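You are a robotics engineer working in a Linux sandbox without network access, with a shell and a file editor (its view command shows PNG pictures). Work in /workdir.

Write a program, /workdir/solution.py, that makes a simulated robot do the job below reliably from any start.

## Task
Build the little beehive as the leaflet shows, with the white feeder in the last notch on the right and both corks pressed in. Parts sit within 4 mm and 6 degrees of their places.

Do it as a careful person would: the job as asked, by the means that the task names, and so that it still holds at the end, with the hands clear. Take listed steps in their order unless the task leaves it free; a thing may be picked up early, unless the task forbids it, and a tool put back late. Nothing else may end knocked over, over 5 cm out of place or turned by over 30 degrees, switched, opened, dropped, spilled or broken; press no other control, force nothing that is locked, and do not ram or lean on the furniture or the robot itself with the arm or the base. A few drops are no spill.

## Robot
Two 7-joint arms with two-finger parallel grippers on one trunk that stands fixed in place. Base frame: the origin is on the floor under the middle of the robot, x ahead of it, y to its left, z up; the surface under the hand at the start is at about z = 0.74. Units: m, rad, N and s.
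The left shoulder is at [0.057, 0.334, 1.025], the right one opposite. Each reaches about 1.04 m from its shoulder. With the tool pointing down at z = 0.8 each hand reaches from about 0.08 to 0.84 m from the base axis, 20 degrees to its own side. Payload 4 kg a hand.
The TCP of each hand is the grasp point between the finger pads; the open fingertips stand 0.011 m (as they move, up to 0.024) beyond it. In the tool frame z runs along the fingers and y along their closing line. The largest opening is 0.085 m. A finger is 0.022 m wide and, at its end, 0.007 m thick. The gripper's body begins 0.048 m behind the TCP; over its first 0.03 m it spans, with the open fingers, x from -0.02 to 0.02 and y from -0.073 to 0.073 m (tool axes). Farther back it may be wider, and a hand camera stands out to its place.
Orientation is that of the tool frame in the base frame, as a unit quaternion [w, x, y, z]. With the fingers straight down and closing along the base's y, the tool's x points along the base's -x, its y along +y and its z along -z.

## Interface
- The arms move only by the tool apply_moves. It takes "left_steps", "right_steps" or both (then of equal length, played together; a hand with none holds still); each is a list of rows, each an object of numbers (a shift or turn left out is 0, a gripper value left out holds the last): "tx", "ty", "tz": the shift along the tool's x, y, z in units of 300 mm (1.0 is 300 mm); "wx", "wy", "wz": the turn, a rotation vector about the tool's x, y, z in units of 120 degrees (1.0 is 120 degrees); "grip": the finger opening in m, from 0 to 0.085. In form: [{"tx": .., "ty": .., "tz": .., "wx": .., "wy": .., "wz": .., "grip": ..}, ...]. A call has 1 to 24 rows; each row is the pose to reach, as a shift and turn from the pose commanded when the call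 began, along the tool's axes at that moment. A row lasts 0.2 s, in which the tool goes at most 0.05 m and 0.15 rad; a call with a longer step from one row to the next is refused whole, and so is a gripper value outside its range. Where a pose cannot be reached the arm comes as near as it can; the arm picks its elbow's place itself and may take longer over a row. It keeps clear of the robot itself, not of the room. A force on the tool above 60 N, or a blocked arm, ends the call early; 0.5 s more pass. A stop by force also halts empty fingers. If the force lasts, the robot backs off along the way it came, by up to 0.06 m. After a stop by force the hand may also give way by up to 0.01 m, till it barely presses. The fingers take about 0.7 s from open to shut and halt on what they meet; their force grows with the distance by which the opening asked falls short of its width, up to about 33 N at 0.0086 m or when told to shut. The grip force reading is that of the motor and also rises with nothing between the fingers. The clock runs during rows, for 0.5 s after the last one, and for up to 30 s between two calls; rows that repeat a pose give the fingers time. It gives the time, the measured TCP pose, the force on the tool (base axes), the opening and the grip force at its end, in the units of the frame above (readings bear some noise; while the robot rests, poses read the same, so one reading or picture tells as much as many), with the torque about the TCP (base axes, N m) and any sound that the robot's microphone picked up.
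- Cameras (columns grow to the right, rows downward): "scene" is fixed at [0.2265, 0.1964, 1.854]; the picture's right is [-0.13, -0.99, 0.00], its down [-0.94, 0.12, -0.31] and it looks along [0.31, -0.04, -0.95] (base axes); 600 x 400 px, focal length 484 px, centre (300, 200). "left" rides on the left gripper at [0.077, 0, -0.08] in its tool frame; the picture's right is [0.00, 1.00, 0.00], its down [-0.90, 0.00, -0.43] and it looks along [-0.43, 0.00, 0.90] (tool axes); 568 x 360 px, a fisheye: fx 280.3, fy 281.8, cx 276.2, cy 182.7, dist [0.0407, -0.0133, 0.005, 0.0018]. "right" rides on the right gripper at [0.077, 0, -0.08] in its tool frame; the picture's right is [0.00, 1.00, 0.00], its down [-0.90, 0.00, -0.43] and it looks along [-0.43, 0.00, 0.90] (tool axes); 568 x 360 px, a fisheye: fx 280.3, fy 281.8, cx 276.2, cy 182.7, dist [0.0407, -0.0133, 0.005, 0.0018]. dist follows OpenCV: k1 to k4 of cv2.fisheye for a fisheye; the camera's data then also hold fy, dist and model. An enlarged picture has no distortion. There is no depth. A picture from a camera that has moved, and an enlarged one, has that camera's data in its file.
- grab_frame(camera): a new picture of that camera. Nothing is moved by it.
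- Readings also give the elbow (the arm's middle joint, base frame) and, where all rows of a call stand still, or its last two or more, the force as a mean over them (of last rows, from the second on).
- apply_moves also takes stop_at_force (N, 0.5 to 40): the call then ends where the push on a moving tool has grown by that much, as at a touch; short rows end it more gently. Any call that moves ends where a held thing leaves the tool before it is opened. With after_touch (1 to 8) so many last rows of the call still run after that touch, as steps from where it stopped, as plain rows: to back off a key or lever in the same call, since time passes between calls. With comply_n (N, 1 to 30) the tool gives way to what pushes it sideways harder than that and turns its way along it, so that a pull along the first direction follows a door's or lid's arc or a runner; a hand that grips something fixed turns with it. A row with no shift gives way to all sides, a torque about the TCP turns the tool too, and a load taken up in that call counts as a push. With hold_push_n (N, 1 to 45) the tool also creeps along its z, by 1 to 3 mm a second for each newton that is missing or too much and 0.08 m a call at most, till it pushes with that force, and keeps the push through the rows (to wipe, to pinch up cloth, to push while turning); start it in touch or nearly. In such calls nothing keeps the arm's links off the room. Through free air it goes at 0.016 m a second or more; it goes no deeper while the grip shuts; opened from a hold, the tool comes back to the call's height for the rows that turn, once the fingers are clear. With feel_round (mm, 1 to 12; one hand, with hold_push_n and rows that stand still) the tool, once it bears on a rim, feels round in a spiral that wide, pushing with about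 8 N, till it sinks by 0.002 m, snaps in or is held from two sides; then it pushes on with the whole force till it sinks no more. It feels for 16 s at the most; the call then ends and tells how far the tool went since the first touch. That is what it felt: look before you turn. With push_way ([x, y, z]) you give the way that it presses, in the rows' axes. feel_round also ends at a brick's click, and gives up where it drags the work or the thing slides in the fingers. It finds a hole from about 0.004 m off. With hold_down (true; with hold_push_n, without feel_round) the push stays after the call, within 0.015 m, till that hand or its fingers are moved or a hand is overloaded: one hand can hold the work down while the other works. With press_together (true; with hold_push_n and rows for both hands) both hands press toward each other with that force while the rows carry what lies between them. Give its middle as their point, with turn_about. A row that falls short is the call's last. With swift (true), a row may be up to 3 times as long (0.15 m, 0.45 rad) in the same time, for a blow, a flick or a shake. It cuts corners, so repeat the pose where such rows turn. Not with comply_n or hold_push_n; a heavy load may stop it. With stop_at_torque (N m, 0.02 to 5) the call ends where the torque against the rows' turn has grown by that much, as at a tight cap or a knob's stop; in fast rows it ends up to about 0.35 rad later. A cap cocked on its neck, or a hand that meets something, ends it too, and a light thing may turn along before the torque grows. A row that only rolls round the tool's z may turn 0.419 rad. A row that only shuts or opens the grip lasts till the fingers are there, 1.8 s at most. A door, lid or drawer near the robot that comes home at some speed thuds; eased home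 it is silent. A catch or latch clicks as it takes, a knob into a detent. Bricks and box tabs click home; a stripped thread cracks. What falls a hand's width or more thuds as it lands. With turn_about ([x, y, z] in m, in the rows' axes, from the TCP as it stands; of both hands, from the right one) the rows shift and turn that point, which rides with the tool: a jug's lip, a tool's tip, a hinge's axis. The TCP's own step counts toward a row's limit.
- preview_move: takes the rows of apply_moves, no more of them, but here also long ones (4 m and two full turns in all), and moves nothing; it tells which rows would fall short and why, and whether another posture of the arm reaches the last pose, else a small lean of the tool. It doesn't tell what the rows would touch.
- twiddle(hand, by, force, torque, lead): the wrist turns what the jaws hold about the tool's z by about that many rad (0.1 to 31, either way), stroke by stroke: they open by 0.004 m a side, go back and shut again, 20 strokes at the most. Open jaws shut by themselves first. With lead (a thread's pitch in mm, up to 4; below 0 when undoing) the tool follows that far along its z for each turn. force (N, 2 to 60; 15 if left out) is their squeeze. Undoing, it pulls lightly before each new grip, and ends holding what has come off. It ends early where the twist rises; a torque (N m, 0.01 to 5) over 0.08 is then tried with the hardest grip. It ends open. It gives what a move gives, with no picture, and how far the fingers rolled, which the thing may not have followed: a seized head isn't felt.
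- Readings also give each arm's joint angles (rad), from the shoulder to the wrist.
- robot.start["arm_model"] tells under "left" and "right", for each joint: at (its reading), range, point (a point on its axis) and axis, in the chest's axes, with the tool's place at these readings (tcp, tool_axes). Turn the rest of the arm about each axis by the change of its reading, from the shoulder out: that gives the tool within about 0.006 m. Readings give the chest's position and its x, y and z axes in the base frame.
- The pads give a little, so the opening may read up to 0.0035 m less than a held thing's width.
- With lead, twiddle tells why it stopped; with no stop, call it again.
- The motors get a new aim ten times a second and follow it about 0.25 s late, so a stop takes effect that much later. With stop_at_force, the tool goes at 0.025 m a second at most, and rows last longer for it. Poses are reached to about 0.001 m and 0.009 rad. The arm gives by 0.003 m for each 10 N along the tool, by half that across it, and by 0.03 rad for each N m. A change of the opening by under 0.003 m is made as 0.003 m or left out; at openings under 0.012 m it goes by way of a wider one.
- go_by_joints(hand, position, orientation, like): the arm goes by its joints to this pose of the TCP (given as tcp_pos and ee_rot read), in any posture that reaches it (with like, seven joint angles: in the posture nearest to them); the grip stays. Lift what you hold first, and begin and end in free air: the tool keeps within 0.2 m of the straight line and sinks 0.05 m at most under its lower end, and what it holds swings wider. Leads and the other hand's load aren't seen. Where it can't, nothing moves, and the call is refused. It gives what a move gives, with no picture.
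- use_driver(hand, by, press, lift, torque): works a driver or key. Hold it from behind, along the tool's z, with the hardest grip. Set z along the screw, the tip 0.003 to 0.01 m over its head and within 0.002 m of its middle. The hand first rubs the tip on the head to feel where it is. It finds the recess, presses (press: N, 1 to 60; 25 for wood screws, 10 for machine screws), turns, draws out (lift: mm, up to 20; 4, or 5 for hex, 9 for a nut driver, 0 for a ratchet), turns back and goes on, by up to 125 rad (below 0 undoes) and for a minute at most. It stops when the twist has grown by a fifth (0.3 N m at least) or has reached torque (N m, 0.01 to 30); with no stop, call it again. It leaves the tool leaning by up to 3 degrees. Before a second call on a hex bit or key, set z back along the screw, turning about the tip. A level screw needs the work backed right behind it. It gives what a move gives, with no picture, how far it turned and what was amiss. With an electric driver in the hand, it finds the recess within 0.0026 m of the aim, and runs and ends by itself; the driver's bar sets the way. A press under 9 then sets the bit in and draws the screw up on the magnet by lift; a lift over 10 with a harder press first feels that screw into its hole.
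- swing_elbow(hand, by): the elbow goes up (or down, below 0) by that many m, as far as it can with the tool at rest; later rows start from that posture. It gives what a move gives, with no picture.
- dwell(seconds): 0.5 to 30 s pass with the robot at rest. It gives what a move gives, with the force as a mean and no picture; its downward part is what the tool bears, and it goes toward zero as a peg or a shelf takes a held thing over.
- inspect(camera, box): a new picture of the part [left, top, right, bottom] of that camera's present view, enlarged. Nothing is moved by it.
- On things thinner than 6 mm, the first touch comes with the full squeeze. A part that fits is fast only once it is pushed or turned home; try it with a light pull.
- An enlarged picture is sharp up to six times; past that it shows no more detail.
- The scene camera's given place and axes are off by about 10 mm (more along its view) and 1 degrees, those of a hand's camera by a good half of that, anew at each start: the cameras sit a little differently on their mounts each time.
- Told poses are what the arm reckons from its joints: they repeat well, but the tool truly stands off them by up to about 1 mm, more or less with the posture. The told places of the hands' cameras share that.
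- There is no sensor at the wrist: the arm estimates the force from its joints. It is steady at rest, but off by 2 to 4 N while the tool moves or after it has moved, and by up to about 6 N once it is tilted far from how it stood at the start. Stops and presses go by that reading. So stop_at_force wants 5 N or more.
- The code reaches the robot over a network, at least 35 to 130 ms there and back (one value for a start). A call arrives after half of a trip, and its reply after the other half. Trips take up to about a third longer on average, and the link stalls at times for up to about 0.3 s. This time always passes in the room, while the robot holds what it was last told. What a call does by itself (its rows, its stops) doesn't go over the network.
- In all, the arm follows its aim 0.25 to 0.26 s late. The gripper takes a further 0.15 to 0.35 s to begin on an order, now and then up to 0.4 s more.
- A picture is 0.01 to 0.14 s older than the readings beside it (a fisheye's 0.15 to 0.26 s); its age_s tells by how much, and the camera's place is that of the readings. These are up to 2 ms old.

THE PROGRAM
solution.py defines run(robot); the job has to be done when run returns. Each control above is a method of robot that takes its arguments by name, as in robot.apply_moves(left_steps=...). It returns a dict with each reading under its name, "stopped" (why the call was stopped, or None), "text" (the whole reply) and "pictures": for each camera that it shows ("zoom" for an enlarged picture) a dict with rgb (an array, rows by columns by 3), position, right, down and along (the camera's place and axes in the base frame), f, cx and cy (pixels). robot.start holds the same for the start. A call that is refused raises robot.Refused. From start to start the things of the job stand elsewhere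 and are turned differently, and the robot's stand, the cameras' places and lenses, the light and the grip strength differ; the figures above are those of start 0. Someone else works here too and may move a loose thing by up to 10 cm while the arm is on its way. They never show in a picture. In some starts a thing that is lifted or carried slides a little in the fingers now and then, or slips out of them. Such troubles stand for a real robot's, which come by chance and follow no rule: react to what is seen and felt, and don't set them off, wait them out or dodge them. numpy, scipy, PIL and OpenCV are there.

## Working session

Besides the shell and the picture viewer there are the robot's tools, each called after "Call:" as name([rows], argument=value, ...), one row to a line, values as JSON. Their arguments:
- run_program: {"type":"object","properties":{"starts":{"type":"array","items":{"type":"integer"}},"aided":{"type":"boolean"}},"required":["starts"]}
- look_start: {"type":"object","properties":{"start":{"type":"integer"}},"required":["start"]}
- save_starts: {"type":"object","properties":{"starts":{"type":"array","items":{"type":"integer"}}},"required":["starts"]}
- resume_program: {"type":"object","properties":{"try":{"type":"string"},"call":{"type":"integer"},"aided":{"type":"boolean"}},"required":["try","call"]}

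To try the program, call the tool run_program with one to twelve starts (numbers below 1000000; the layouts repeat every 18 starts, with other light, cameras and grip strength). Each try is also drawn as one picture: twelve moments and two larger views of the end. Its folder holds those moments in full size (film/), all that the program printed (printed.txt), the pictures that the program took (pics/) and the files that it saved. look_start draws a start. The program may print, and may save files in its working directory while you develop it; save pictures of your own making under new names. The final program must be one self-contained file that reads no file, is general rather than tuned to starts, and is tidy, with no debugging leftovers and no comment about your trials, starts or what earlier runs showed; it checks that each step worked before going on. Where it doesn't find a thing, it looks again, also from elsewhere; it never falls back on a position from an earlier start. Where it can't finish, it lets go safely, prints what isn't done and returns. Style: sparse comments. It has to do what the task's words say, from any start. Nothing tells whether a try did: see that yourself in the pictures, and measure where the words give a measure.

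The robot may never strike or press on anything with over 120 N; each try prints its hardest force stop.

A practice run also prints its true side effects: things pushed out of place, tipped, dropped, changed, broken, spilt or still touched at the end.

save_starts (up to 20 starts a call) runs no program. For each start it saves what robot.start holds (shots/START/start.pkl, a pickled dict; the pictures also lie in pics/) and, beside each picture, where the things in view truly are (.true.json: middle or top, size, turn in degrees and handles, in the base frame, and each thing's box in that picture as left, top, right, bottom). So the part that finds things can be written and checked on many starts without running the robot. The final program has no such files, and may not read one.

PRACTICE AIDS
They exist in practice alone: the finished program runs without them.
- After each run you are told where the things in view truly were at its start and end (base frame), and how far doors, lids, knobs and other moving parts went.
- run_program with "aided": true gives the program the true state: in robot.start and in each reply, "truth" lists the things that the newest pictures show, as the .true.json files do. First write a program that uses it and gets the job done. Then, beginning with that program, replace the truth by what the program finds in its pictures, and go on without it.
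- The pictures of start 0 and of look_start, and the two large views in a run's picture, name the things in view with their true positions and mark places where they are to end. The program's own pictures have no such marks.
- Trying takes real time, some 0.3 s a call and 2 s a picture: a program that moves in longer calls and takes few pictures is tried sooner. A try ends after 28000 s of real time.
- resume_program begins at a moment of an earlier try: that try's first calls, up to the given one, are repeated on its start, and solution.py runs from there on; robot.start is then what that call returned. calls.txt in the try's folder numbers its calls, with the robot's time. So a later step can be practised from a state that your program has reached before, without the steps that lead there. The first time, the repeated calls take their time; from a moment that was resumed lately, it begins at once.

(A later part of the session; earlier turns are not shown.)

```bash
cd /workdir && cat src/h_build.py
```

```text
# ---------------------------------------------------------------- carrying a part

IN_HAND, ON_TABLE = (0.0005, 0.001, 0.0015, 0.005, 0.004, 0.005), (0.002, 0.002, 0.0008, 0.002, 0.002, 0.01)
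SLIDES = [k * np.array([0.003, 0, 0.004, 0, 0.06, 0]) for k in (1, 2.5, 4)]
ROLLS = [(0.0007, 0.0012, 0.001, 0, 0.02, 0), (0.002, 0.001, 0.002, 0, 0.15, 0), (0.003, 0.001, 0.004, 0, 0.3, 0)]
NUDGES = np.array([(0, 0), (0, 0), (1.2, 0), (-1.2, 0), (0, 1), (0, -1), (2.2, 0.5), (-2.2, -0.5), (3.2, 0), (-3.2, 0)])


def sideways(part, T):
    """How far the part's underside lies beside where it would at that pose."""
    shape = part.shape
    corners = shape.middle + shape.half * np.array([(a, b, -1) for a, b in CORNERS])
    return np.linalg.norm((apply(T, corners) - apply(part.T, corners))[:, :2], axis=1).max()


def plumb_in(tool):
    """The way, in the tool's axes, in which its weight would slide a part between the pads."""
    return unit(tool[2, :3] * [-1, 0, -1])


def lowest_tip(R):
    """From the TCP to where the closed fingertips first touch a level face."""
    return R[:3, :3] @ [-np.clip(0.06 * R[2, 0], -0.009, 0.009), 0, fingertip(0)]


def refit(belief, views, others, rivals=(), spreads=(), enough=0.7):
    """Fits one body to pictures; if that is poor, rival poses and ever wider searches compete, at a handicap."""
    body, start, trials = belief.body, belief.body.T, []

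    def attempt(T, handicap, doubt=0, spread=None):
        body.T = T
        if spread is not None:
            polish(body, views, others, spread, belief.axes, belief.pivot, 6, max(600, int(2e5 * spread[0])))
        loose = Belief(body, np.maximum(belief.doubt, doubt), belief.axes, belief.pivot)
        fit([loose if handicap else belief], views, others, (2, 1.5, 1, 0.7, 0.7))
        trials.append((evidence(body, views, others), handicap, body.T))
        marks, handicap, body.T = max(trials, key=lambda t: (t[0] - 0.3).sum() / (max(len(t[0]), len(trials[0][0])) + 8) - t[1])
        body.quality = marks.sum() / (len(marks) + 8)
        return body.quality >= (max(enough, 0.7) if handicap else enough)
    done = attempt(start, 0)
    for rival in rivals if body.quality < 0.85 else ():
        done = attempt(rival, 0.1, (0, 0, 0, 0, 0.02, 0))
    for spread in map(np.array, spreads):
        done = done or attempt(start, 0 if spread[0] < MM else 0.14 if rivals else 0.05, 0.2 * spread, spread)


class Carry:
    """One job: a part is taken, brought over its place, let in and released."""

    def __init__(self, bench, job):
        self.bench, self.job = bench, job
        self.arm, self.part, self.grasp = job.arm, job.part, job.grasp
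        self.origin, self.taken, self.held, self.plumb = None, None, None, None
        self.side_views, self.bumped = [], False
        self.trusted, bench.recounted = bench.recounted, False
        self.expected = 0.6 if job.part.kind == "cork" else 0.87

    def spot(self, wide):
        """Looks at the part where it stands."""
        view, others = self.bench.look(self.arm), self.bench.without(self.part)
        seen = self.part.put(self.part.T)
        refit(Belief(seen, wide * np.array([0.002, 0.002, 0.001, 0.015, 0.015, 0.04])), [view], others)
        for free in (False, True):
            if seen.quality < SURE + 0.06 or wide == 1 and not free:
                trial = settle(self.part.put(self.part.T), [view], others, wide, free)
                if trial.quality > seen.quality + (0.05 if gap(trial.T, seen.T)[1] < 1 or self.part.kind == "cork" else -0.03):
                    seen = trial
        for seat in seats_near(self.part, self.bench.hive):
            trial = self.part.put(seat)
            refit(Belief(trial, SEATED), [view], others)
            if trial.quality > seen.quality - 0.08:
                seen = trial
        if self.side_views and seen.quality > CLOSE:
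            both = seen.put(seen.T)
            fit([Belief(both, (0.003, 0.003, 0.002, 0.03, 0.03, 0.04))], [view, *self.side_views], others)
            note("stereo", round(quality(both, [view], others), 2), round(quality(both, self.side_views, others), 2), *shown(both.T, seen.T))  # DEV
            if quality(both, [view], others) > seen.quality - 0.15 and quality(both, self.side_views, others) > SEEN:
                seen.T = both.T
        note("spot", self.part.kind, round(seen.quality, 2), *shown(seen.T, self.part.T))  # DEV
        keep("scene", [(b.kind, b.T) for b in [seen, *others]])  # DEV
        # A part that was moved along its length still matches in part.
        if seen.quality < (CLOSE if self.trusted else max(CLOSE, self.expected - 0.15)):
            raise Lost(f"the {self.part.kind} is not where it was")
        self.part.T, self.expected = seen.T, seen.quality
        return view

    def look_aside(self, hover):
        """Takes a picture with the wrist rolled, since one alone tells little of a thin or tilted part's distance."""
        obstacles = [TABLE_TOP, self.bench.clutter, *self.bench.things, *self.bench.robot_parts(self.arm)]
        points, options = apply(self.part.T, thin(self.part.shape.face, 60)), []
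        for roll in (1.5, -1.5, 1.1, -1.1, 0.7, -0.7):
            T = backed(hover, 0.01) @ turn(EZ * roll)
            q = self.arm.solve(T)
            free = min(room(hand_at(between(T, hover, share), OPEN), obstacles) for share in (0, 0.25, 0.5, 0.75))
            if q is not None and abs(q - self.arm.solve(hover))[6] < 2 and free > 0.022:
                hidden = [b.shape.hides(apply(inv(b.T) @ T, LENS), apply(inv(b.T), points)) for b in self.bench.without(self.part)]
                options.append((np.any(hidden, axis=0).mean() - 0.3 * abs(roll), T))
        if options:
            with contextlib.suppress(Blocked):
                self.bench.go(self.arm, min(options, key=lambda option: option[0])[1])
                self.side_views = [self.bench.look(self.arm)]

    def approach(self):
        """Hovers over the part; tells whether a close look bears out the plan."""
        before = self.part.T
        hover = backed(before @ self.grasp.T, HOVER)
        if self.part.kind == "gate" or before[2, 2] < 0.97:
            self.look_aside(hover)
        self.bench.go(self.arm, hover)
        view = self.spot(1.0)
        if not self.trusted and self.bench.forget_absent([view]):
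            self.bench.recount(self.part.middle)
            return False
        return self.still_fits(before)

    def still_fits(self, before):
        found = holds(self.bench, self.part.kind, self.part.T, lift_of(self.part), self.bench.without(self.part),
                      [(self.arm, self.grasp)])
        for hold in found.values():
            self.job = self.job._replace(take=hold.opening)
        return bool(found) and gap(before, self.part.T)[1] < 0.4

    def take(self):
        arm, part = self.arm, self.part
        arm.grip(self.job.take)
        for far in (0.04, 0.034, 0.012, 0):
            aim = backed(part.T @ self.grasp.T, far)
            if not arm.feel(aim, pace=0.005 if far else 0.002) and gap(arm.pose, aim)[0] > 3 * MM:
                raise Trouble(f"the fingers met something beside the {part.kind}")
            if far == 0.04:
                before = part.T
                self.spot(0.4)
                if apart(before, part.T, 0.002, 0.03) and not self.still_fits(before):
                    raise Trouble(f"the {part.kind} lies otherwise than it seemed")
        arm.grip(0)
        if abs(arm.opening - self.grasp.width) > (11 * MM if self.grasp.rough else min(3.5 * MM, 0.7 * self.grasp.width)):
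            raise Trouble(f"the fingers did not close on the {part.kind}")
        error = inv(arm.pose) @ part.T @ self.grasp.T
        self.taken = self.held = pose(error[:3, 3] * [1, 0, 1], rot(rotvec(error) * EY)) @ inv(self.grasp.T)
        part.T, part.quality, self.plumb = arm.pose @ self.held, 0.7 * (part.kind != "gate"), plumb_in(arm.pose)
        self.origin = Place(TABLE_TOP, inv(TABLE_TOP.T) @ part.T, lift_of(part) / MM - 20)
        top = shifted(arm.pose, lift_of(part) * EZ)
        if not (arm.feel(top, force=12) or arm.feel(top, force=12)):
            raise Trouble(f"the {part.kind} does not come free")

    def check_grip(self):
        if self.arm.opening < 0.5 * self.grasp.width:
            raise Slipped(f"the {self.part.kind} slipped out")
        self.part.T = self.arm.pose @ self.held

    def rivals(self, pivot):
        """Other poses that the held part may have: as it was taken, a little aside, or swung or slid between the pads."""
        part, tool = self.part, self.arm.pose
        pads = apply(tool, [(x * MM, 0, fingertip(self.grasp.width) - z * MM) for x in range(-10, 11, 4) for z in range(0, 20, 4)])
        ways = [self.plumb, plumb_in(tool)][:1 + (norm(self.plumb - plumb_in(tool)) > 0.15)]
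        steps = [2 * EY] + [3 * EX, 6 * EX] * (part.kind != "cork")
        aside = [shifted(part.T, s * MM * tool[:3, :3] @ step) for step in steps for s in (1, -1)]
        swung = [nudged(part.T, np.r_[0, 0, 0, s * angle * tool[:3, 1]], pivot) for angle in (0.06, 0.13, 0.21) for s in (1, -1)]
        slid = [shifted(part.T, far * MM * tool[:3, :3] @ way) for way in ways for far in (3, 6, 9, 12, 15, 18, 22)]
        slid = [T for T in slid if part.shape.distance(apply(inv(T), pads)).min() < 2.5 * MM]
        return [tool @ inv(self.grasp.T), *aside, *swung, *slid]

    def sight(self, place, wide=False):
        """Measures the held part, which may have slid, and its place in one picture."""
        self.check_grip()
        bench, part, tool = self.bench, self.part, self.arm.pose
        views = [bench.look(self.arm)]
        pads = apply(tool, (fingertip(self.grasp.width) - 0.008) * EZ)
        before = part.T, place.aim()  # DEV
        axes = tool[:3, :3] @ np.c_[np.cross(EY, self.plumb), EY, self.plumb]
        doubt = np.array(IN_HAND) * ([3, 1, 1, 1, 6, 1] if self.bumped else [1, 1, 1, 1, 3, 1] if self.side_views else 1)
        rivals, slides, enough = self.rivals(pads), SLIDES, 0.75 if self.bumped else max(CLOSE, part.quality - 0.15)
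        if part.kind == "gate" and self.grasp.edge_on:
            rivals, enough = rivals[:1], CLOSE
        if part.kind == "cork":
            doubt, slides, enough = np.maximum(doubt, (0, 0, 0, 0, 0.02, 0)), ROLLS, max(enough, 0.62)
        refit(Belief(part, doubt, axes, pads, tool @ self.taken), views, bench.without(part), rivals, slides, enough)
        self.held = inv(tool) @ part.T
        if apart(self.held, self.taken, 0.003, 0.04) or self.bumped:
            note("SLID", part.kind, *shown(self.held @ self.grasp.T, self.taken @ self.grasp.T))  # DEV
            self.taken, self.bumped = self.held, False
        group = bench.hive if place.host in bench.hive else [place.host]
        if place.host is not TABLE_TOP and part.kind != "roof":
            whole = joined(group)
            refit(Belief(whole, ON_TABLE, pivot=place.aim()[:3, 3], T=levelled(whole.T)), views, bench.without(*group),
                  spreads=[(0.004, 0.004, 0, 0, 0, 0.02)] * wide)
            note("   host", round(whole.quality, 2), *shown(whole.T @ inv(group[0].T) @ before[1], before[1]))  # DEV
            if wide and whole.quality < CLOSE - 0.05:
                raise Trouble(f"the {place.host.kind} is not where it was")
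            carry(group, whole.T)
            if place.host is not group[0]:
                refit(Belief(place.host, (0.001, 0.001, 0.0002, 0.003, 0.001, 0.005), pivot=place.aim()[:3, 3]), views,
                      bench.without(place.host))
        note("   held", round(part.quality, 2), *shown(part.T, before[0]), "off", *shown(part.T, place.aim()))  # DEV
        keep("scene", [(b.kind, b.T) for b in bench.things])  # DEV
        keep("held", part.kind, self.held, self.taken, self.grasp.width)  # DEV

    def tool_at(self, place, offset):
        return place.aim(offset) @ inv(self.held)

    def line_up(self, place, stops):
        for k, stop in enumerate(stops):
            for attempt in range(4):
                if (k or attempt) and not self.arm.feel(self.tool_at(place, stop), pace=0.004):
                    return False
                self.sight(place, wide=k == 0)
                if sideways(self.part, place.aim(stop)) < (0.6 if k == len(stops) - 1 else 1.5 if k else 3) * MM:
                    break
        return True

    def let_in(self, place, nudge):
        """Lowers the part from just above its mouth; tells whether it came down to its seat."""
        def lower(level, pace, force=TOUCH):
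            free = self.arm.feel(self.tool_at(place, place.stops[-1] * level / top + nudge), pace=pace, force=force)
            self.check_grip()
            return free
        top, slack = place.stops[-1, 2], 0.003 if self.part.kind == "screen" else 0.004
        for k, level in enumerate(np.linspace(top - 0.011, 0.005, int(top / 0.04) + 2) if top > 0.02 else ()):
            before = self.held
            if not lower(level, 0.005 if k else 0.0015):
                return False
            self.sight(place)
            if apart(before, self.held, 0.005, 0.06):
                return False
        for force in (TOUCH, TOUCH + 5):
            lower(-0.0035 if self.part.kind == "gate" else -0.008, 0.0015, force)
            note("   down", self.height(place) / MM)  # DEV
            if self.height(place) < slack:
                self.sight(place)
                return self.height(place) < slack + MM and gap(self.part.T, place.aim())[1] < 0.1
        return False

    def height(self, place):
        return self.part.T[2, 3] - place.aim()[2, 3]

    def bring(self, place):
        self.check_grip()
        self.bench.go(self.arm, self.tool_at(place, place.stops[0]), self.part)
        if self.grasp.rough:
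            self.arm.feel(self.tool_at(place, -0.005 * EZ), pace=0.002)
            return
        # A miss is likeliest along the line of sight.
        x, y, _ = np.abs(apply(inv(place.host.T) @ self.arm.pose, LENS) - place.local[:3, 3])
        for nudge in MM * NUDGES @ ([EX, EY] if x > y else [EY, EX]):
            if self.line_up(place, place.stops + nudge) and self.let_in(place, nudge):
                return
            self.check_grip()
            if place.host is TABLE_TOP and self.height(place) < 0.01:
                return
            note("RETRY", self.part.kind, self.height(place))  # DEV
            self.bumped = True
            self.arm.feel(shifted(self.arm.pose, (place.stops[0, 2] - self.height(place)) * EZ), force=15)
        raise Trouble(f"the {self.part.kind} does not go in")

    def release(self, opening):
        self.held = None
        if self.arm.force[2] > TOUCH:
            # An arm that still presses would sink as the fingers open.
            self.arm.move(self.arm.pose)
        self.arm.grip(opening)
        if self.arm.opening > opening + 2.5 * MM:
            self.arm.grip(self.arm.opening + 5 * MM)
        if room(hand_at(self.arm.pose, OPEN), [TABLE_TOP, *self.bench.things]) < 0.05:
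            clear = backed(self.arm.pose, HOVER)
            self.arm.feel(backed(self.arm.pose, 0.03), force=10)
            self.arm.move(clear)
        self.arm.grip(OPEN)

    def check_seat(self):
        """Looks where the released part stayed, and which way round."""
        part, aim = self.part, self.part.T
        enough = {"cork": CLOSE, "post": 0.55, "gate": 0.6}.get(part.kind, 0.74)
        view, others = self.bench.look(self.arm), self.bench.without(part)
        trials = [part.put(T) for T in (look_alikes(part.put(aim))[:4] if part.kind in ("post", "front") else [aim])]
        for trial in trials:
            refit(Belief(trial, SEATED), [view], others, enough=enough,
                  spreads=[(0.004, 0.004, 0.004, 0.04, 0.04, 0.04)] * 2 * (trial is trials[0]))
        seen = max(trials, key=lambda t: (evidence(t, [view], others) - 0.4).sum() + 8 * (t is trials[0]))
        note("SITS", part.kind, round(gap(seen.T, aim)[0] / MM, 1), round(seen.quality, 2), self.arm.readings["clock"], *shown(seen.T, aim))  # DEV
        keep("scene", [(b.kind, b.T) for b in [seen, *others]])  # DEV
        if seen.quality < min(SEEN, enough):
            raise Lost(f"the {part.kind} is not seen in its place")
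        part.T = seen.T

    def run(self):
        place = self.job.place
        self.take()
        self.bring(place)
        self.release(self.job.leave)
        self.part.T = place.rest(self.part.kind)
        if place.host in self.bench.hive:
            self.check_seat()

    def holding(self):
        return self.held is not None and self.arm.opening > 0.5 * self.grasp.width

    def abandon(self):
        """Sets a held part back where it came from, and frees the hand."""
        with contextlib.suppress(Trouble):
            if self.holding():
                self.bring(self.origin)
                self.release(self.job.take)
        with contextlib.suppress(Trouble):
            if self.holding():
                self.arm.feel(shifted(self.arm.pose, (TABLE - self.arm.pose[2, 3]) * EZ))
                self.part.T = self.arm.pose @ self.held
        if self.arm.opening < OPEN - 0.003:
            self.release(self.job.take)


# ---------------------------------------------------------------- the whole job

def perform(bench, job):
    """Tries a job; tells whether it went without trouble."""
    note("JOB", job.part.kind, job.part.middle, "to", job.place.host.kind, job.arm.name, round(job.cost, 1), job.grasp.width,  # DEV
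         np.degrees(np.arccos([-0.999999 * (T @ job.grasp.T)[2, 2] for T in (job.part.T, job.place.aim())])).round())  # DEV
    carrying = Carry(bench, job)
    try:
        if job.part.kind == "roof":
            bench.measure_hive(job.arm, job.place.aim(job.place.stops[0]) @ job.grasp.T)
        if not carrying.approach():
            return False
        if job.place.host in bench.hive:
            tick_off(bench, job.part.kind)
        if job.part not in bench.hive[1:]:
            carrying.run()
        return True
    except Trouble as trouble:
        note("TROUBLE", trouble)  # DEV
        if isinstance(trouble, Lost):
            last = job.arm.pose[:3, 3] if isinstance(trouble, Slipped) else job.part.middle
            carrying.release(job.take)
            bench.find_anew(job.part, last, job.place.rest(job.part.kind))
        else:
            carrying.abandon()
            job.grasp.cost += 1.5 if isinstance(trouble, Blocked) else 0.4
            bench.find_anew(job.part)
            if carrying.origin:
                bench.recount(job.place.aim()[:3, 3])
        return False


def push_clear(bench, part):
    """Pushes a part with the closed fingertips toward where the fingers can get round it."""
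    others, options = [bench.clutter, *bench.without(part)], []
    faces, now = apply(part.T, part.shape.face) - part.middle, min(room(part, others), MM)
    for way, far in itertools.product((R[0] for R in spins(12)), (0.015, 0.03, 0.06, 0.1)):
        free = min(room(part.put(shifted(part.T, d * way)), others) for d in np.arange(0.01, far + 0.015, 0.01))
        if free < now - 0.5 * MM or np.linalg.norm((bench.spots - part.middle - far * way)[:, :2], axis=1).min() > 0.06:
            continue
        after = least_cost(holds(bench, part.kind, shifted(part.T, far * way), lift_of(part), others))
        behind, stroke = np.r_[part.middle[:2], TABLE] + ((faces @ way).min() - 0.017) * way, (far + 0.01) * way
        if clearance(behind[None], np.zeros(1), bench.hive[:1]) < 0.005:
            behind[2] += DECK * MM
        if behind[2] > part.middle[2] + faces[:, 2].max() - 2.5 * MM:
            continue
        for arm, roll in itertools.product(bench.arms, spins(12)):
            for tilt in (0, 0.3, 0.6):
                R = arm.facing(behind, tilt) @ roll
                T = pose(behind - lowest_tip(R), R)
                path = [shifted(T, d + 0.006 * EZ) for d in (0.06 * EZ, 0, stroke / 2, stroke, stroke + 0.06 * EZ)]
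                if all(arm.solve(P) is not None for P in path) and room(hand_at(T, 0), [part]) > 2 * MM:
                    margin = min(room(hand_at(P, 0), others, 0.012) for P in path)
                    if margin > 3 * MM:
                        options.append((min(after, 10) + tilt + 0.01 / margin + 5 * far - 40 * free, arm, T, stroke))
                        break
    if not options:
        raise Trouble(f"no way was found to take the {part.kind}")
    _, arm, T, stroke = min(options, key=lambda option: option[0])
    note("DRAG", stroke)  # DEV
    arm.grip(0)
    bench.go(arm, shifted(T, 0.06 * EZ))
    if arm.feel(shifted(T, 0.006 * EZ)):
        arm.feel(shifted(T, -0.008 * EZ), pace=0.001)
        arm.move(shifted(arm.pose, MM * EZ))
        arm.feel(shifted(arm.commanded, stroke))
        arm.move(shifted(arm.pose, -0.1 * stroke))
    arm.move(shifted(arm.pose, 0.06 * EZ))
    arm.grip(OPEN)


def outlook(bench, kind, T):
    """What will stand on the table when a kind's turn comes, with the floor at that pose, and the kind's slots."""
    hive = [Body("floor", T)]
    for earlier in itertools.takewhile(kind.__ne__, SLOTS):
        hive += [Body(earlier, slot[0].aim()) for slot in empty_slots(earlier, hive)]
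    gone = {kind, *(b.kind for b in hive)}
    return hive + [b for b in bench.things if b.kind not in gone], empty_slots(kind, hive)


def in_reach(bench, T, spare):
    """Whether the arms can fill all slots of a hive that stands at that pose, or a little farther off."""
    for kind in ("gate", "back", "front", "side", *HANGERS, "roof"):
        later, slots = outlook(bench, kind, shifted(T, spare * EX))
        among = None
        for part in bench.loose(kind)[:1] * (kind != "gate"):
            among = holds(bench, kind, part.T, lift_of(part), later) or None
        if not all(any(least_cost(reach(bench, kind, place, later, among)) < 8 for place in slot) for slot in slots):
            return False
    return True


def draw_near(bench):
    """Sets the floor a little nearer if a slot of the hive would be out of reach."""
    for _ in range(3):
        floor = bench.hive[0]
        if in_reach(bench, floor.T, 0.002):
            return
        others = bench.without(floor)
        takes, job = holds(bench, "floor", floor.T, lift_of(floor), others), None
        moves = itertools.product((0.015, 0.03, 0.044, 0.07, 0.1), (0, 0.5, -0.5, 1, -1, 1.5, -1.5), (0, 0.2, -0.2, 0.45, -0.45))
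        for far, heading, angle in sorted(moves, key=lambda move: move[0] + 0.05 * abs(move[2])):
            T = nudged(levelled(floor.T), np.r_[-far * rot(EZ * heading)[0], EZ * angle], floor.T[:3, 3])
            if room(floor.put(T), others) > 0.008 and in_reach(bench, T, 0.012):
                place = Place(TABLE_TOP, inv(TABLE_TOP.T) @ T, 2)
                job = cheapest(pair_up(floor, takes, place, reach(bench, "floor", place, others, takes)))
                if job:
                    break
        if not job:
            return
        if perform(bench, job):
            bench.find_anew(floor)
        if not bench.hive:
            raise Trouble("the floor was not found")


def clear_early(bench, kind):
    """Moves small parts aside if the growing hive would shut them in, or if they rest on the walls."""
    for _ in range(4):
        (later, slots), jobs = outlook(bench, kind, bench.hive[0].T), []
        for part in bench.loose(kind):
            now, then = (holds(bench, kind, part.T, lift_of(part), things) for things in (bench.without(part), later))
            if least_cost(then) > least_cost(now) + 0.5 or room(part, [b for b in bench.things if b.kind in WALLS]) < 2 * MM:
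                jobs.append(detour(bench, part, now, [reach(bench, kind, place, later) for place in slots[0]], later))
        if not any(jobs):
            return
        perform(bench, cheapest(jobs))


def tick_off(bench, kind):
    """Counts the parts that were seen in their slots as built in; gives the slots that are still empty."""
    for part, place in itertools.product(bench.loose(kind), itertools.chain(*empty_slots(kind, bench.hive))):
        if part not in bench.hive and sits(part, place.rest(kind)):
            part.T = place.rest(kind)
            bench.hive.append(part)
    return empty_slots(kind, bench.hive)


def assemble(bench):
    """Fills the first empty slot in the leaflet's order, again and again."""
    tries, stuck = Counter(), False
    while True:
        kind, slots = next(((kind, slots) for kind in SLOTS for slots in [tick_off(bench, kind)] if slots), (None, None))
        if not slots:
            return
        tries[kind] += 1
        if tries[kind] > 10 + 4 * COUNTS[kind]:
            raise Trouble(f"too many tries with the {kind}")
        if not bench.loose(kind):
            bench.recount()
            if not bench.loose(kind):
                raise Trouble(f"a {kind} was not found")
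            continue
        job = plan(bench, bench.loose(kind), slots[:1] if kind == "frame" else slots)
        if job:
            perform(bench, job)
        else:
            if stuck:
                push_clear(bench, bench.loose(kind)[0])
            bench.find_anew(bench.loose(kind)[0])
        stuck = not job


def press(bench, cork):
    """Presses a cork with the closed fingertips until it snaps home, or sinks no further."""
    others = bench.without(cork)
    found = holds(bench, "cork", cork.T, 0.04, others)
    if not found:
        raise Trouble("a cork is out of reach")
    arm, grasp = min(found, key=lambda key: found[key].cost + 10 * key[1].T[2, 2])
    for force in (32, 32, 40, 40):
        hover = backed(cork.T @ grasp.T, HOVER)
        bench.go(arm, hover)
        seen = settle(cork.put(cork.T), [bench.look(arm)], others, 0.6)
        if seen.quality < CLOSE:
            bench.recount(cork.middle)
            continue
        top = pose(np.r_[seen.T[:2, 3], cork.T[2, 3] + 0.022] - lowest_tip(hover), hover[:3, :3])
        arm.grip(0)
        arm.move(shifted(top, 0.016 * EZ))
        firm = not arm.feel(shifted(top, -0.03 * EZ), pace=0.002, force=force)
        snapped, proud = "snap" in arm.heard, arm.pose[2, 3] - top[2, 3]
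        note("pressed", firm, snapped, (arm.pose[:3, 3] - top[:3, 3]) / MM)  # DEV
        arm.move(shifted(top, 0.016 * EZ), hover)
        arm.grip(OPEN)
        if snapped or firm and force == 40 and proud < 3 * MM:
            return
    raise Trouble("a cork is not pressed home")


def run(robot):
    bench, problem = Bench(robot), None
    try:
        bench.survey()
        note("FOUND", *(f"{b.kind} {b.quality:.2f}" for b in bench.things if b.quality < 0.66), bench.missing())  # DEV
        keep("scene", [(b.kind, b.T) for b in bench.things])  # DEV
        draw_near(bench)
        for kind in ("gate", "cork"):
            clear_early(bench, kind)
        assemble(bench)
        for cork in bench.hive[:-3:-1]:
            press(bench, cork)
    except Trouble as trouble:
        problem = trouble
    for arm in bench.arms:
        with contextlib.suppress(Trouble):
            bench.park(arm)
    left = [f"{n} x {kind}" for kind in SLOTS for n in [COUNTS[kind] - sum(b.kind == kind for b in bench.hive)] if n]
    print(f"Stopped: {problem}. Not done: {', '.join([*left, 'pressing the corks'])}." if problem else "The hive is built.")
```

```bash
cd /workdir && ls runs/028_start281/pics | grep png | tr '\n' ' ' | cut -c1-6000; echo; cat zz.py; cat ov.py | head -60
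```

```text
000_left.png 000_right.png 000_scene.png 007_zoom.png 009_zoom.png 012_zoom.png 014_zoom.png 017_zoom.png 019_zoom.png 023_zoom.png 025_zoom.png 028_zoom.png 031_zoom.png 034_zoom.png 037_zoom.png 040_zoom.png 046_zoom.png 048_zoom.png 051_zoom.png 053_zoom.png 056_zoom.png 059_zoom.png 062_zoom.png 065_zoom.png 067_zoom.png 072_zoom.png 075_zoom.png 086_zoom.png 088_zoom.png 090_zoom.png 092_zoom.png 095_zoom.png 1001_zoom.png 1003_zoom.png 1005_zoom.png 1008_zoom.png 100_zoom.png 1023_zoom.png 1025_zoom.png 1027_zoom.png 1029_zoom.png 1031_zoom.png 1034_zoom.png 1036_zoom.png 1038_zoom.png 1040_zoom.png 1042_zoom.png 1044_zoom.png 1046_zoom.png 1048_zoom.png 1053_zoom.png 1055_zoom.png 1057_zoom.png 1059_zoom.png 1061_zoom.png 1065_zoom.png 1067_zoom.png 1069_zoom.png 1071_zoom.png 1074_zoom.png 1076_zoom.png 1078_zoom.png 107_zoom.png 1082_zoom.png 1084_zoom.png 1086_zoom.png 1088_zoom.png 1104_zoom.png 1106_zoom.png 1108_zoom.png 110_zoom.png 1110_zoom.png 1112_zoom.png 1115_zoom.png 1117_zoom.png 1119_zoom.png 1121_zoom.png 1123_zoom.png 1125_zoom.png 1127_zoom.png 1129_zoom.png 1133_zoom.png 1135_zoom.png 1137_zoom.png 1139_zoom.png 1141_zoom.png 1145_zoom.png 1147_zoom.png 1149_zoom.png 1152_zoom.png 1155_zoom.png 1157_zoom.png 1159_zoom.png 1163_zoom.png 1165_zoom.png 1167_zoom.png 1169_zoom.png 1184_zoom.png 1186_zoom.png 1188_zoom.png 1190_zoom.png 1192_zoom.png 1195_zoom.png 1197_zoom.png 1199_zoom.png 1201_zoom.png 1204_zoom.png 1206_zoom.png 1208_zoom.png 120_zoom.png 1210_zoom.png 1214_zoom.png 1216_zoom.png 1218_zoom.png 1220_zoom.png 1222_zoom.png 1226_zoom.png 1228_zoom.png 1230_zoom.png 1232_zoom.png 1235_zoom.png 1237_zoom.png 1239_zoom.png 123_zoom.png 1243_zoom.png 1245_zoom.png 1247_zoom.png 1249_zoom.png 125_zoom.png 127_zoom.png 133_zoom.png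 135_zoom.png 138_zoom.png 149_zoom.png 151_zoom.png 153_zoom.png 155_zoom.png 161_zoom.png 163_zoom.png 167_zoom.png 177_zoom.png 179_zoom.png 181_zoom.png 183_zoom.png 189_zoom.png 191_zoom.png 194_zoom.png 204_zoom.png 206_zoom.png 208_zoom.png 210_zoom.png 212_zoom.png 214_zoom.png 217_zoom.png 222_zoom.png 224_zoom.png 228_zoom.png 237_zoom.png 239_zoom.png 242_zoom.png 244_zoom.png 246_zoom.png 248_zoom.png 250_zoom.png 252_zoom.png 254_zoom.png 256_zoom.png 258_zoom.png 260_zoom.png 263_zoom.png 266_zoom.png 268_zoom.png 270_zoom.png 272_zoom.png 274_zoom.png 276_zoom.png 278_zoom.png 280_zoom.png 283_zoom.png 285_zoom.png 288_zoom.png 290_zoom.png 292_zoom.png 294_zoom.png 296_zoom.png 300_zoom.png 302_zoom.png 304_zoom.png 306_zoom.png 308_zoom.png 310_zoom.png 312_zoom.png 315_zoom.png 317_zoom.png 319_zoom.png 321_zoom.png 325_zoom.png 327_zoom.png 329_zoom.png 331_zoom.png 333_zoom.png 336_zoom.png 338_zoom.png 340_zoom.png 342_zoom.png 344_zoom.png 346_zoom.png 349_zoom.png 351_zoom.png 354_zoom.png 356_zoom.png 358_zoom.png 360_zoom.png 362_zoom.png 364_zoom.png 366_zoom.png 368_zoom.png 376_zoom.png 378_zoom.png 380_zoom.png 382_zoom.png 384_zoom.png 386_zoom.png 395_zoom.png 397_zoom.png 399_zoom.png 401_zoom.png 403_zoom.png 405_zoom.png 407_zoom.png 409_zoom.png 411_zoom.png 414_zoom.png 417_zoom.png 426_zoom.png 428_zoom.png 430_zoom.png 432_zoom.png 434_zoom.png 436_zoom.png 439_zoom.png 441_zoom.png 443_zoom.png 445_zoom.png 447_zoom.png 449_zoom.png 454_zoom.png 456_zoom.png 459_zoom.png 469_zoom.png 471_zoom.png 473_zoom.png 475_zoom.png 477_zoom.png 479_zoom.png 481_zoom.png 483_zoom.png 485_zoom.png 487_zoom.png 489_zoom.png 495_zoom.png 498_zoom.png 501_zoom.png 510_zoom.png 512_zoom.png 514_zoom.png 517_zoom.png 520_zoom.png 522_zoom.png 524_zoom.png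 526_zoom.png 528_zoom.png 530_zoom.png 533_zoom.png 535_zoom.png 537_zoom.png 540_zoom.png 542_zoom.png 544_zoom.png 546_zoom.png 549_zoom.png 552_zoom.png 554_zoom.png 556_zoom.png 558_zoom.png 560_zoom.png 563_zoom.png 565_zoom.png 567_zoom.png 570_zoom.png 572_zoom.png 574_zoom.png 576_zoom.png 579_zoom.png 581_zoom.png 583_zoom.png 585_zoom.png 588_zoom.png 590_zoom.png 593_zoom.png 595_zoom.png 597_zoom.png 599_zoom.png 601_zoom.png 604_zoom.png 606_zoom.png 608_zoom.png 610_zoom.png 616_zoom.png 618_zoom.png 620_zoom.png 622_zoom.png 624_zoom.png 626_zoom.png 628_zoom.png 630_zoom.png 637_zoom.png 639_zoom.png 641_zoom.png 643_zoom.png 645_zoom.png 648_zoom.png 650_zoom.png 652_zoom.png 654_zoom.png 657_zoom.png 659_zoom.png 661_zoom.png 663_zoom.png 667_zoom.png 669_zoom.png 672_zoom.png 674_zoom.png 676_zoom.png 680_zoom.png 682_zoom.png 684_zoom.png 686_zoom.png 689_zoom.png 691_zoom.png 693_zoom.png 698_zoom.png 700_zoom.png 702_zoom.png 704_zoom.png 709_zoom.png 711_zoom.png 713_zoom.png 715_zoom.png 717_zoom.png 720_zoom.png 722_zoom.png 725_zoom.png 727_zoom.png 729_zoom.png 731_zoom.png 733_zoom.png 735_zoom.png 739_zoom.png 741_zoom.png 743_zoom.png 745_zoom.png 747_zoom.png 751_zoom.png 753_zoom.png 756_zoom.png 758_zoom.png 761_zoom.png 763_zoom.png 765_zoom.png 769_zoom.png 771_zoom.png 773_zoom.png 775_zoom.png 779_zoom.png 781_zoom.png 784_zoom.png 786_zoom.png 788_zoom.png 791_zoom.png 793_zoom.png 795_zoom.png 797_zoom.png 799_zoom.png 801_zoom.png 803_zoom.png 805_zoom.png 809_zoom.png 811_zoom.png 813_zoom.png 815_zoom.png 817_zoom.png 822_zoom.png 824_zoom.png 826_zoom.png 828_zoom.png 831_zoom.png 833_zoom.png 835_zoom.png 839_zoom.png 841_zoom.png 843_zoom.png 845_zoom.png 861_zoom.png 863_zoom.png 865_zoom.png 867_zoom.png 869_zoom.png 872_zoom.png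 874_zoom.png 876_zoom.png 878_zoom.png 880_zoom.png 882_zoom.png 884_zoom.png 886_zoom.png 891_zoom.png 893_zoom.png 895_zoom.png 897_zoom.png 899_zoom.png 903_zoom.png 905_zoom.png 907_zoom.png 909_zoom.png 912_zoom.png 914_zoom.png 916_zoom.png 920_zoom.png 922_zoom.png 924_zoom.png 927_zoom.png 942_zoom.png 944_zoom.png 946_zoom.png 948_zoom.png 950_zoom.png 953_zoom.png 955_zoom.png 957_zoom.png 959_zoom.png 962_zoom.png 964_zoom.png 966_zoom.png 968_zoom.png 972_zoom.png 974_zoom.png 976_zoom.png 978_zoom.png 980_zoom.png 984_zoom.png 986_zoom.png 988_zoom.png 990_zoom.png 993_z

# zz.py kind RUN:pic ...
exec(open('dev.py').read())
ims=[]; R={}
for arg in sys.argv[2:]:
    n,a=arg.split(':'); r=R[n]=R.get(n) or Run(n)
    i=int(a.rstrip('rf')); v=r.view(i); sc=[k for k in r.K if k[1]=='scene' and k[0]<=i]
    B=[Body(k,T) for k,T in sc[-1][2]]
    if a[-1]=='f': im=v.rgb.copy()
    else:
        b=min((x for x in B if x.kind==sys.argv[1]),key=lambda x:norm(x.middle-v.tool[:3,3]))
        im=zoom(v,b if a[-1]!='r' else Body('x',pose(b.middle),Shape(block(OTHER,.1,.1,.1))),int(os.environ.get('S',190)),[x for x in B if x is not b])
    cv2.putText(im,arg,(5,25),0,0.8,(255,255,0),2); ims.append(im)
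sheet(ims)
im=cv2.imread('v/m.png'); cv2.imwrite('v/m.png',cv2.resize(im,None,fx=.75,fy=.75,interpolation=cv2.INTER_AREA))
# ov.py RUN pic ids... : overlays
exec(open('dev.py').read())
r=Run(sys.argv[1]); ims=[]
for a in sys.argv[2:]:
    i=int(a.rstrip('r')); v=r.view(i); sc=[k for k in r.K if k[1]=='scene' and k[0]<=i] or [k for k in r.K if k[1]=='scene'][:1]
    im=v.rgb.copy() if a[-1]=='r' else drawb(v,[Body(k,T) for k,T in sc[-1][2]]); cv2.putText(im,a,(5,25),0,0.8,(255,255,0),2); ims.append(im)
sheet(ims)
```

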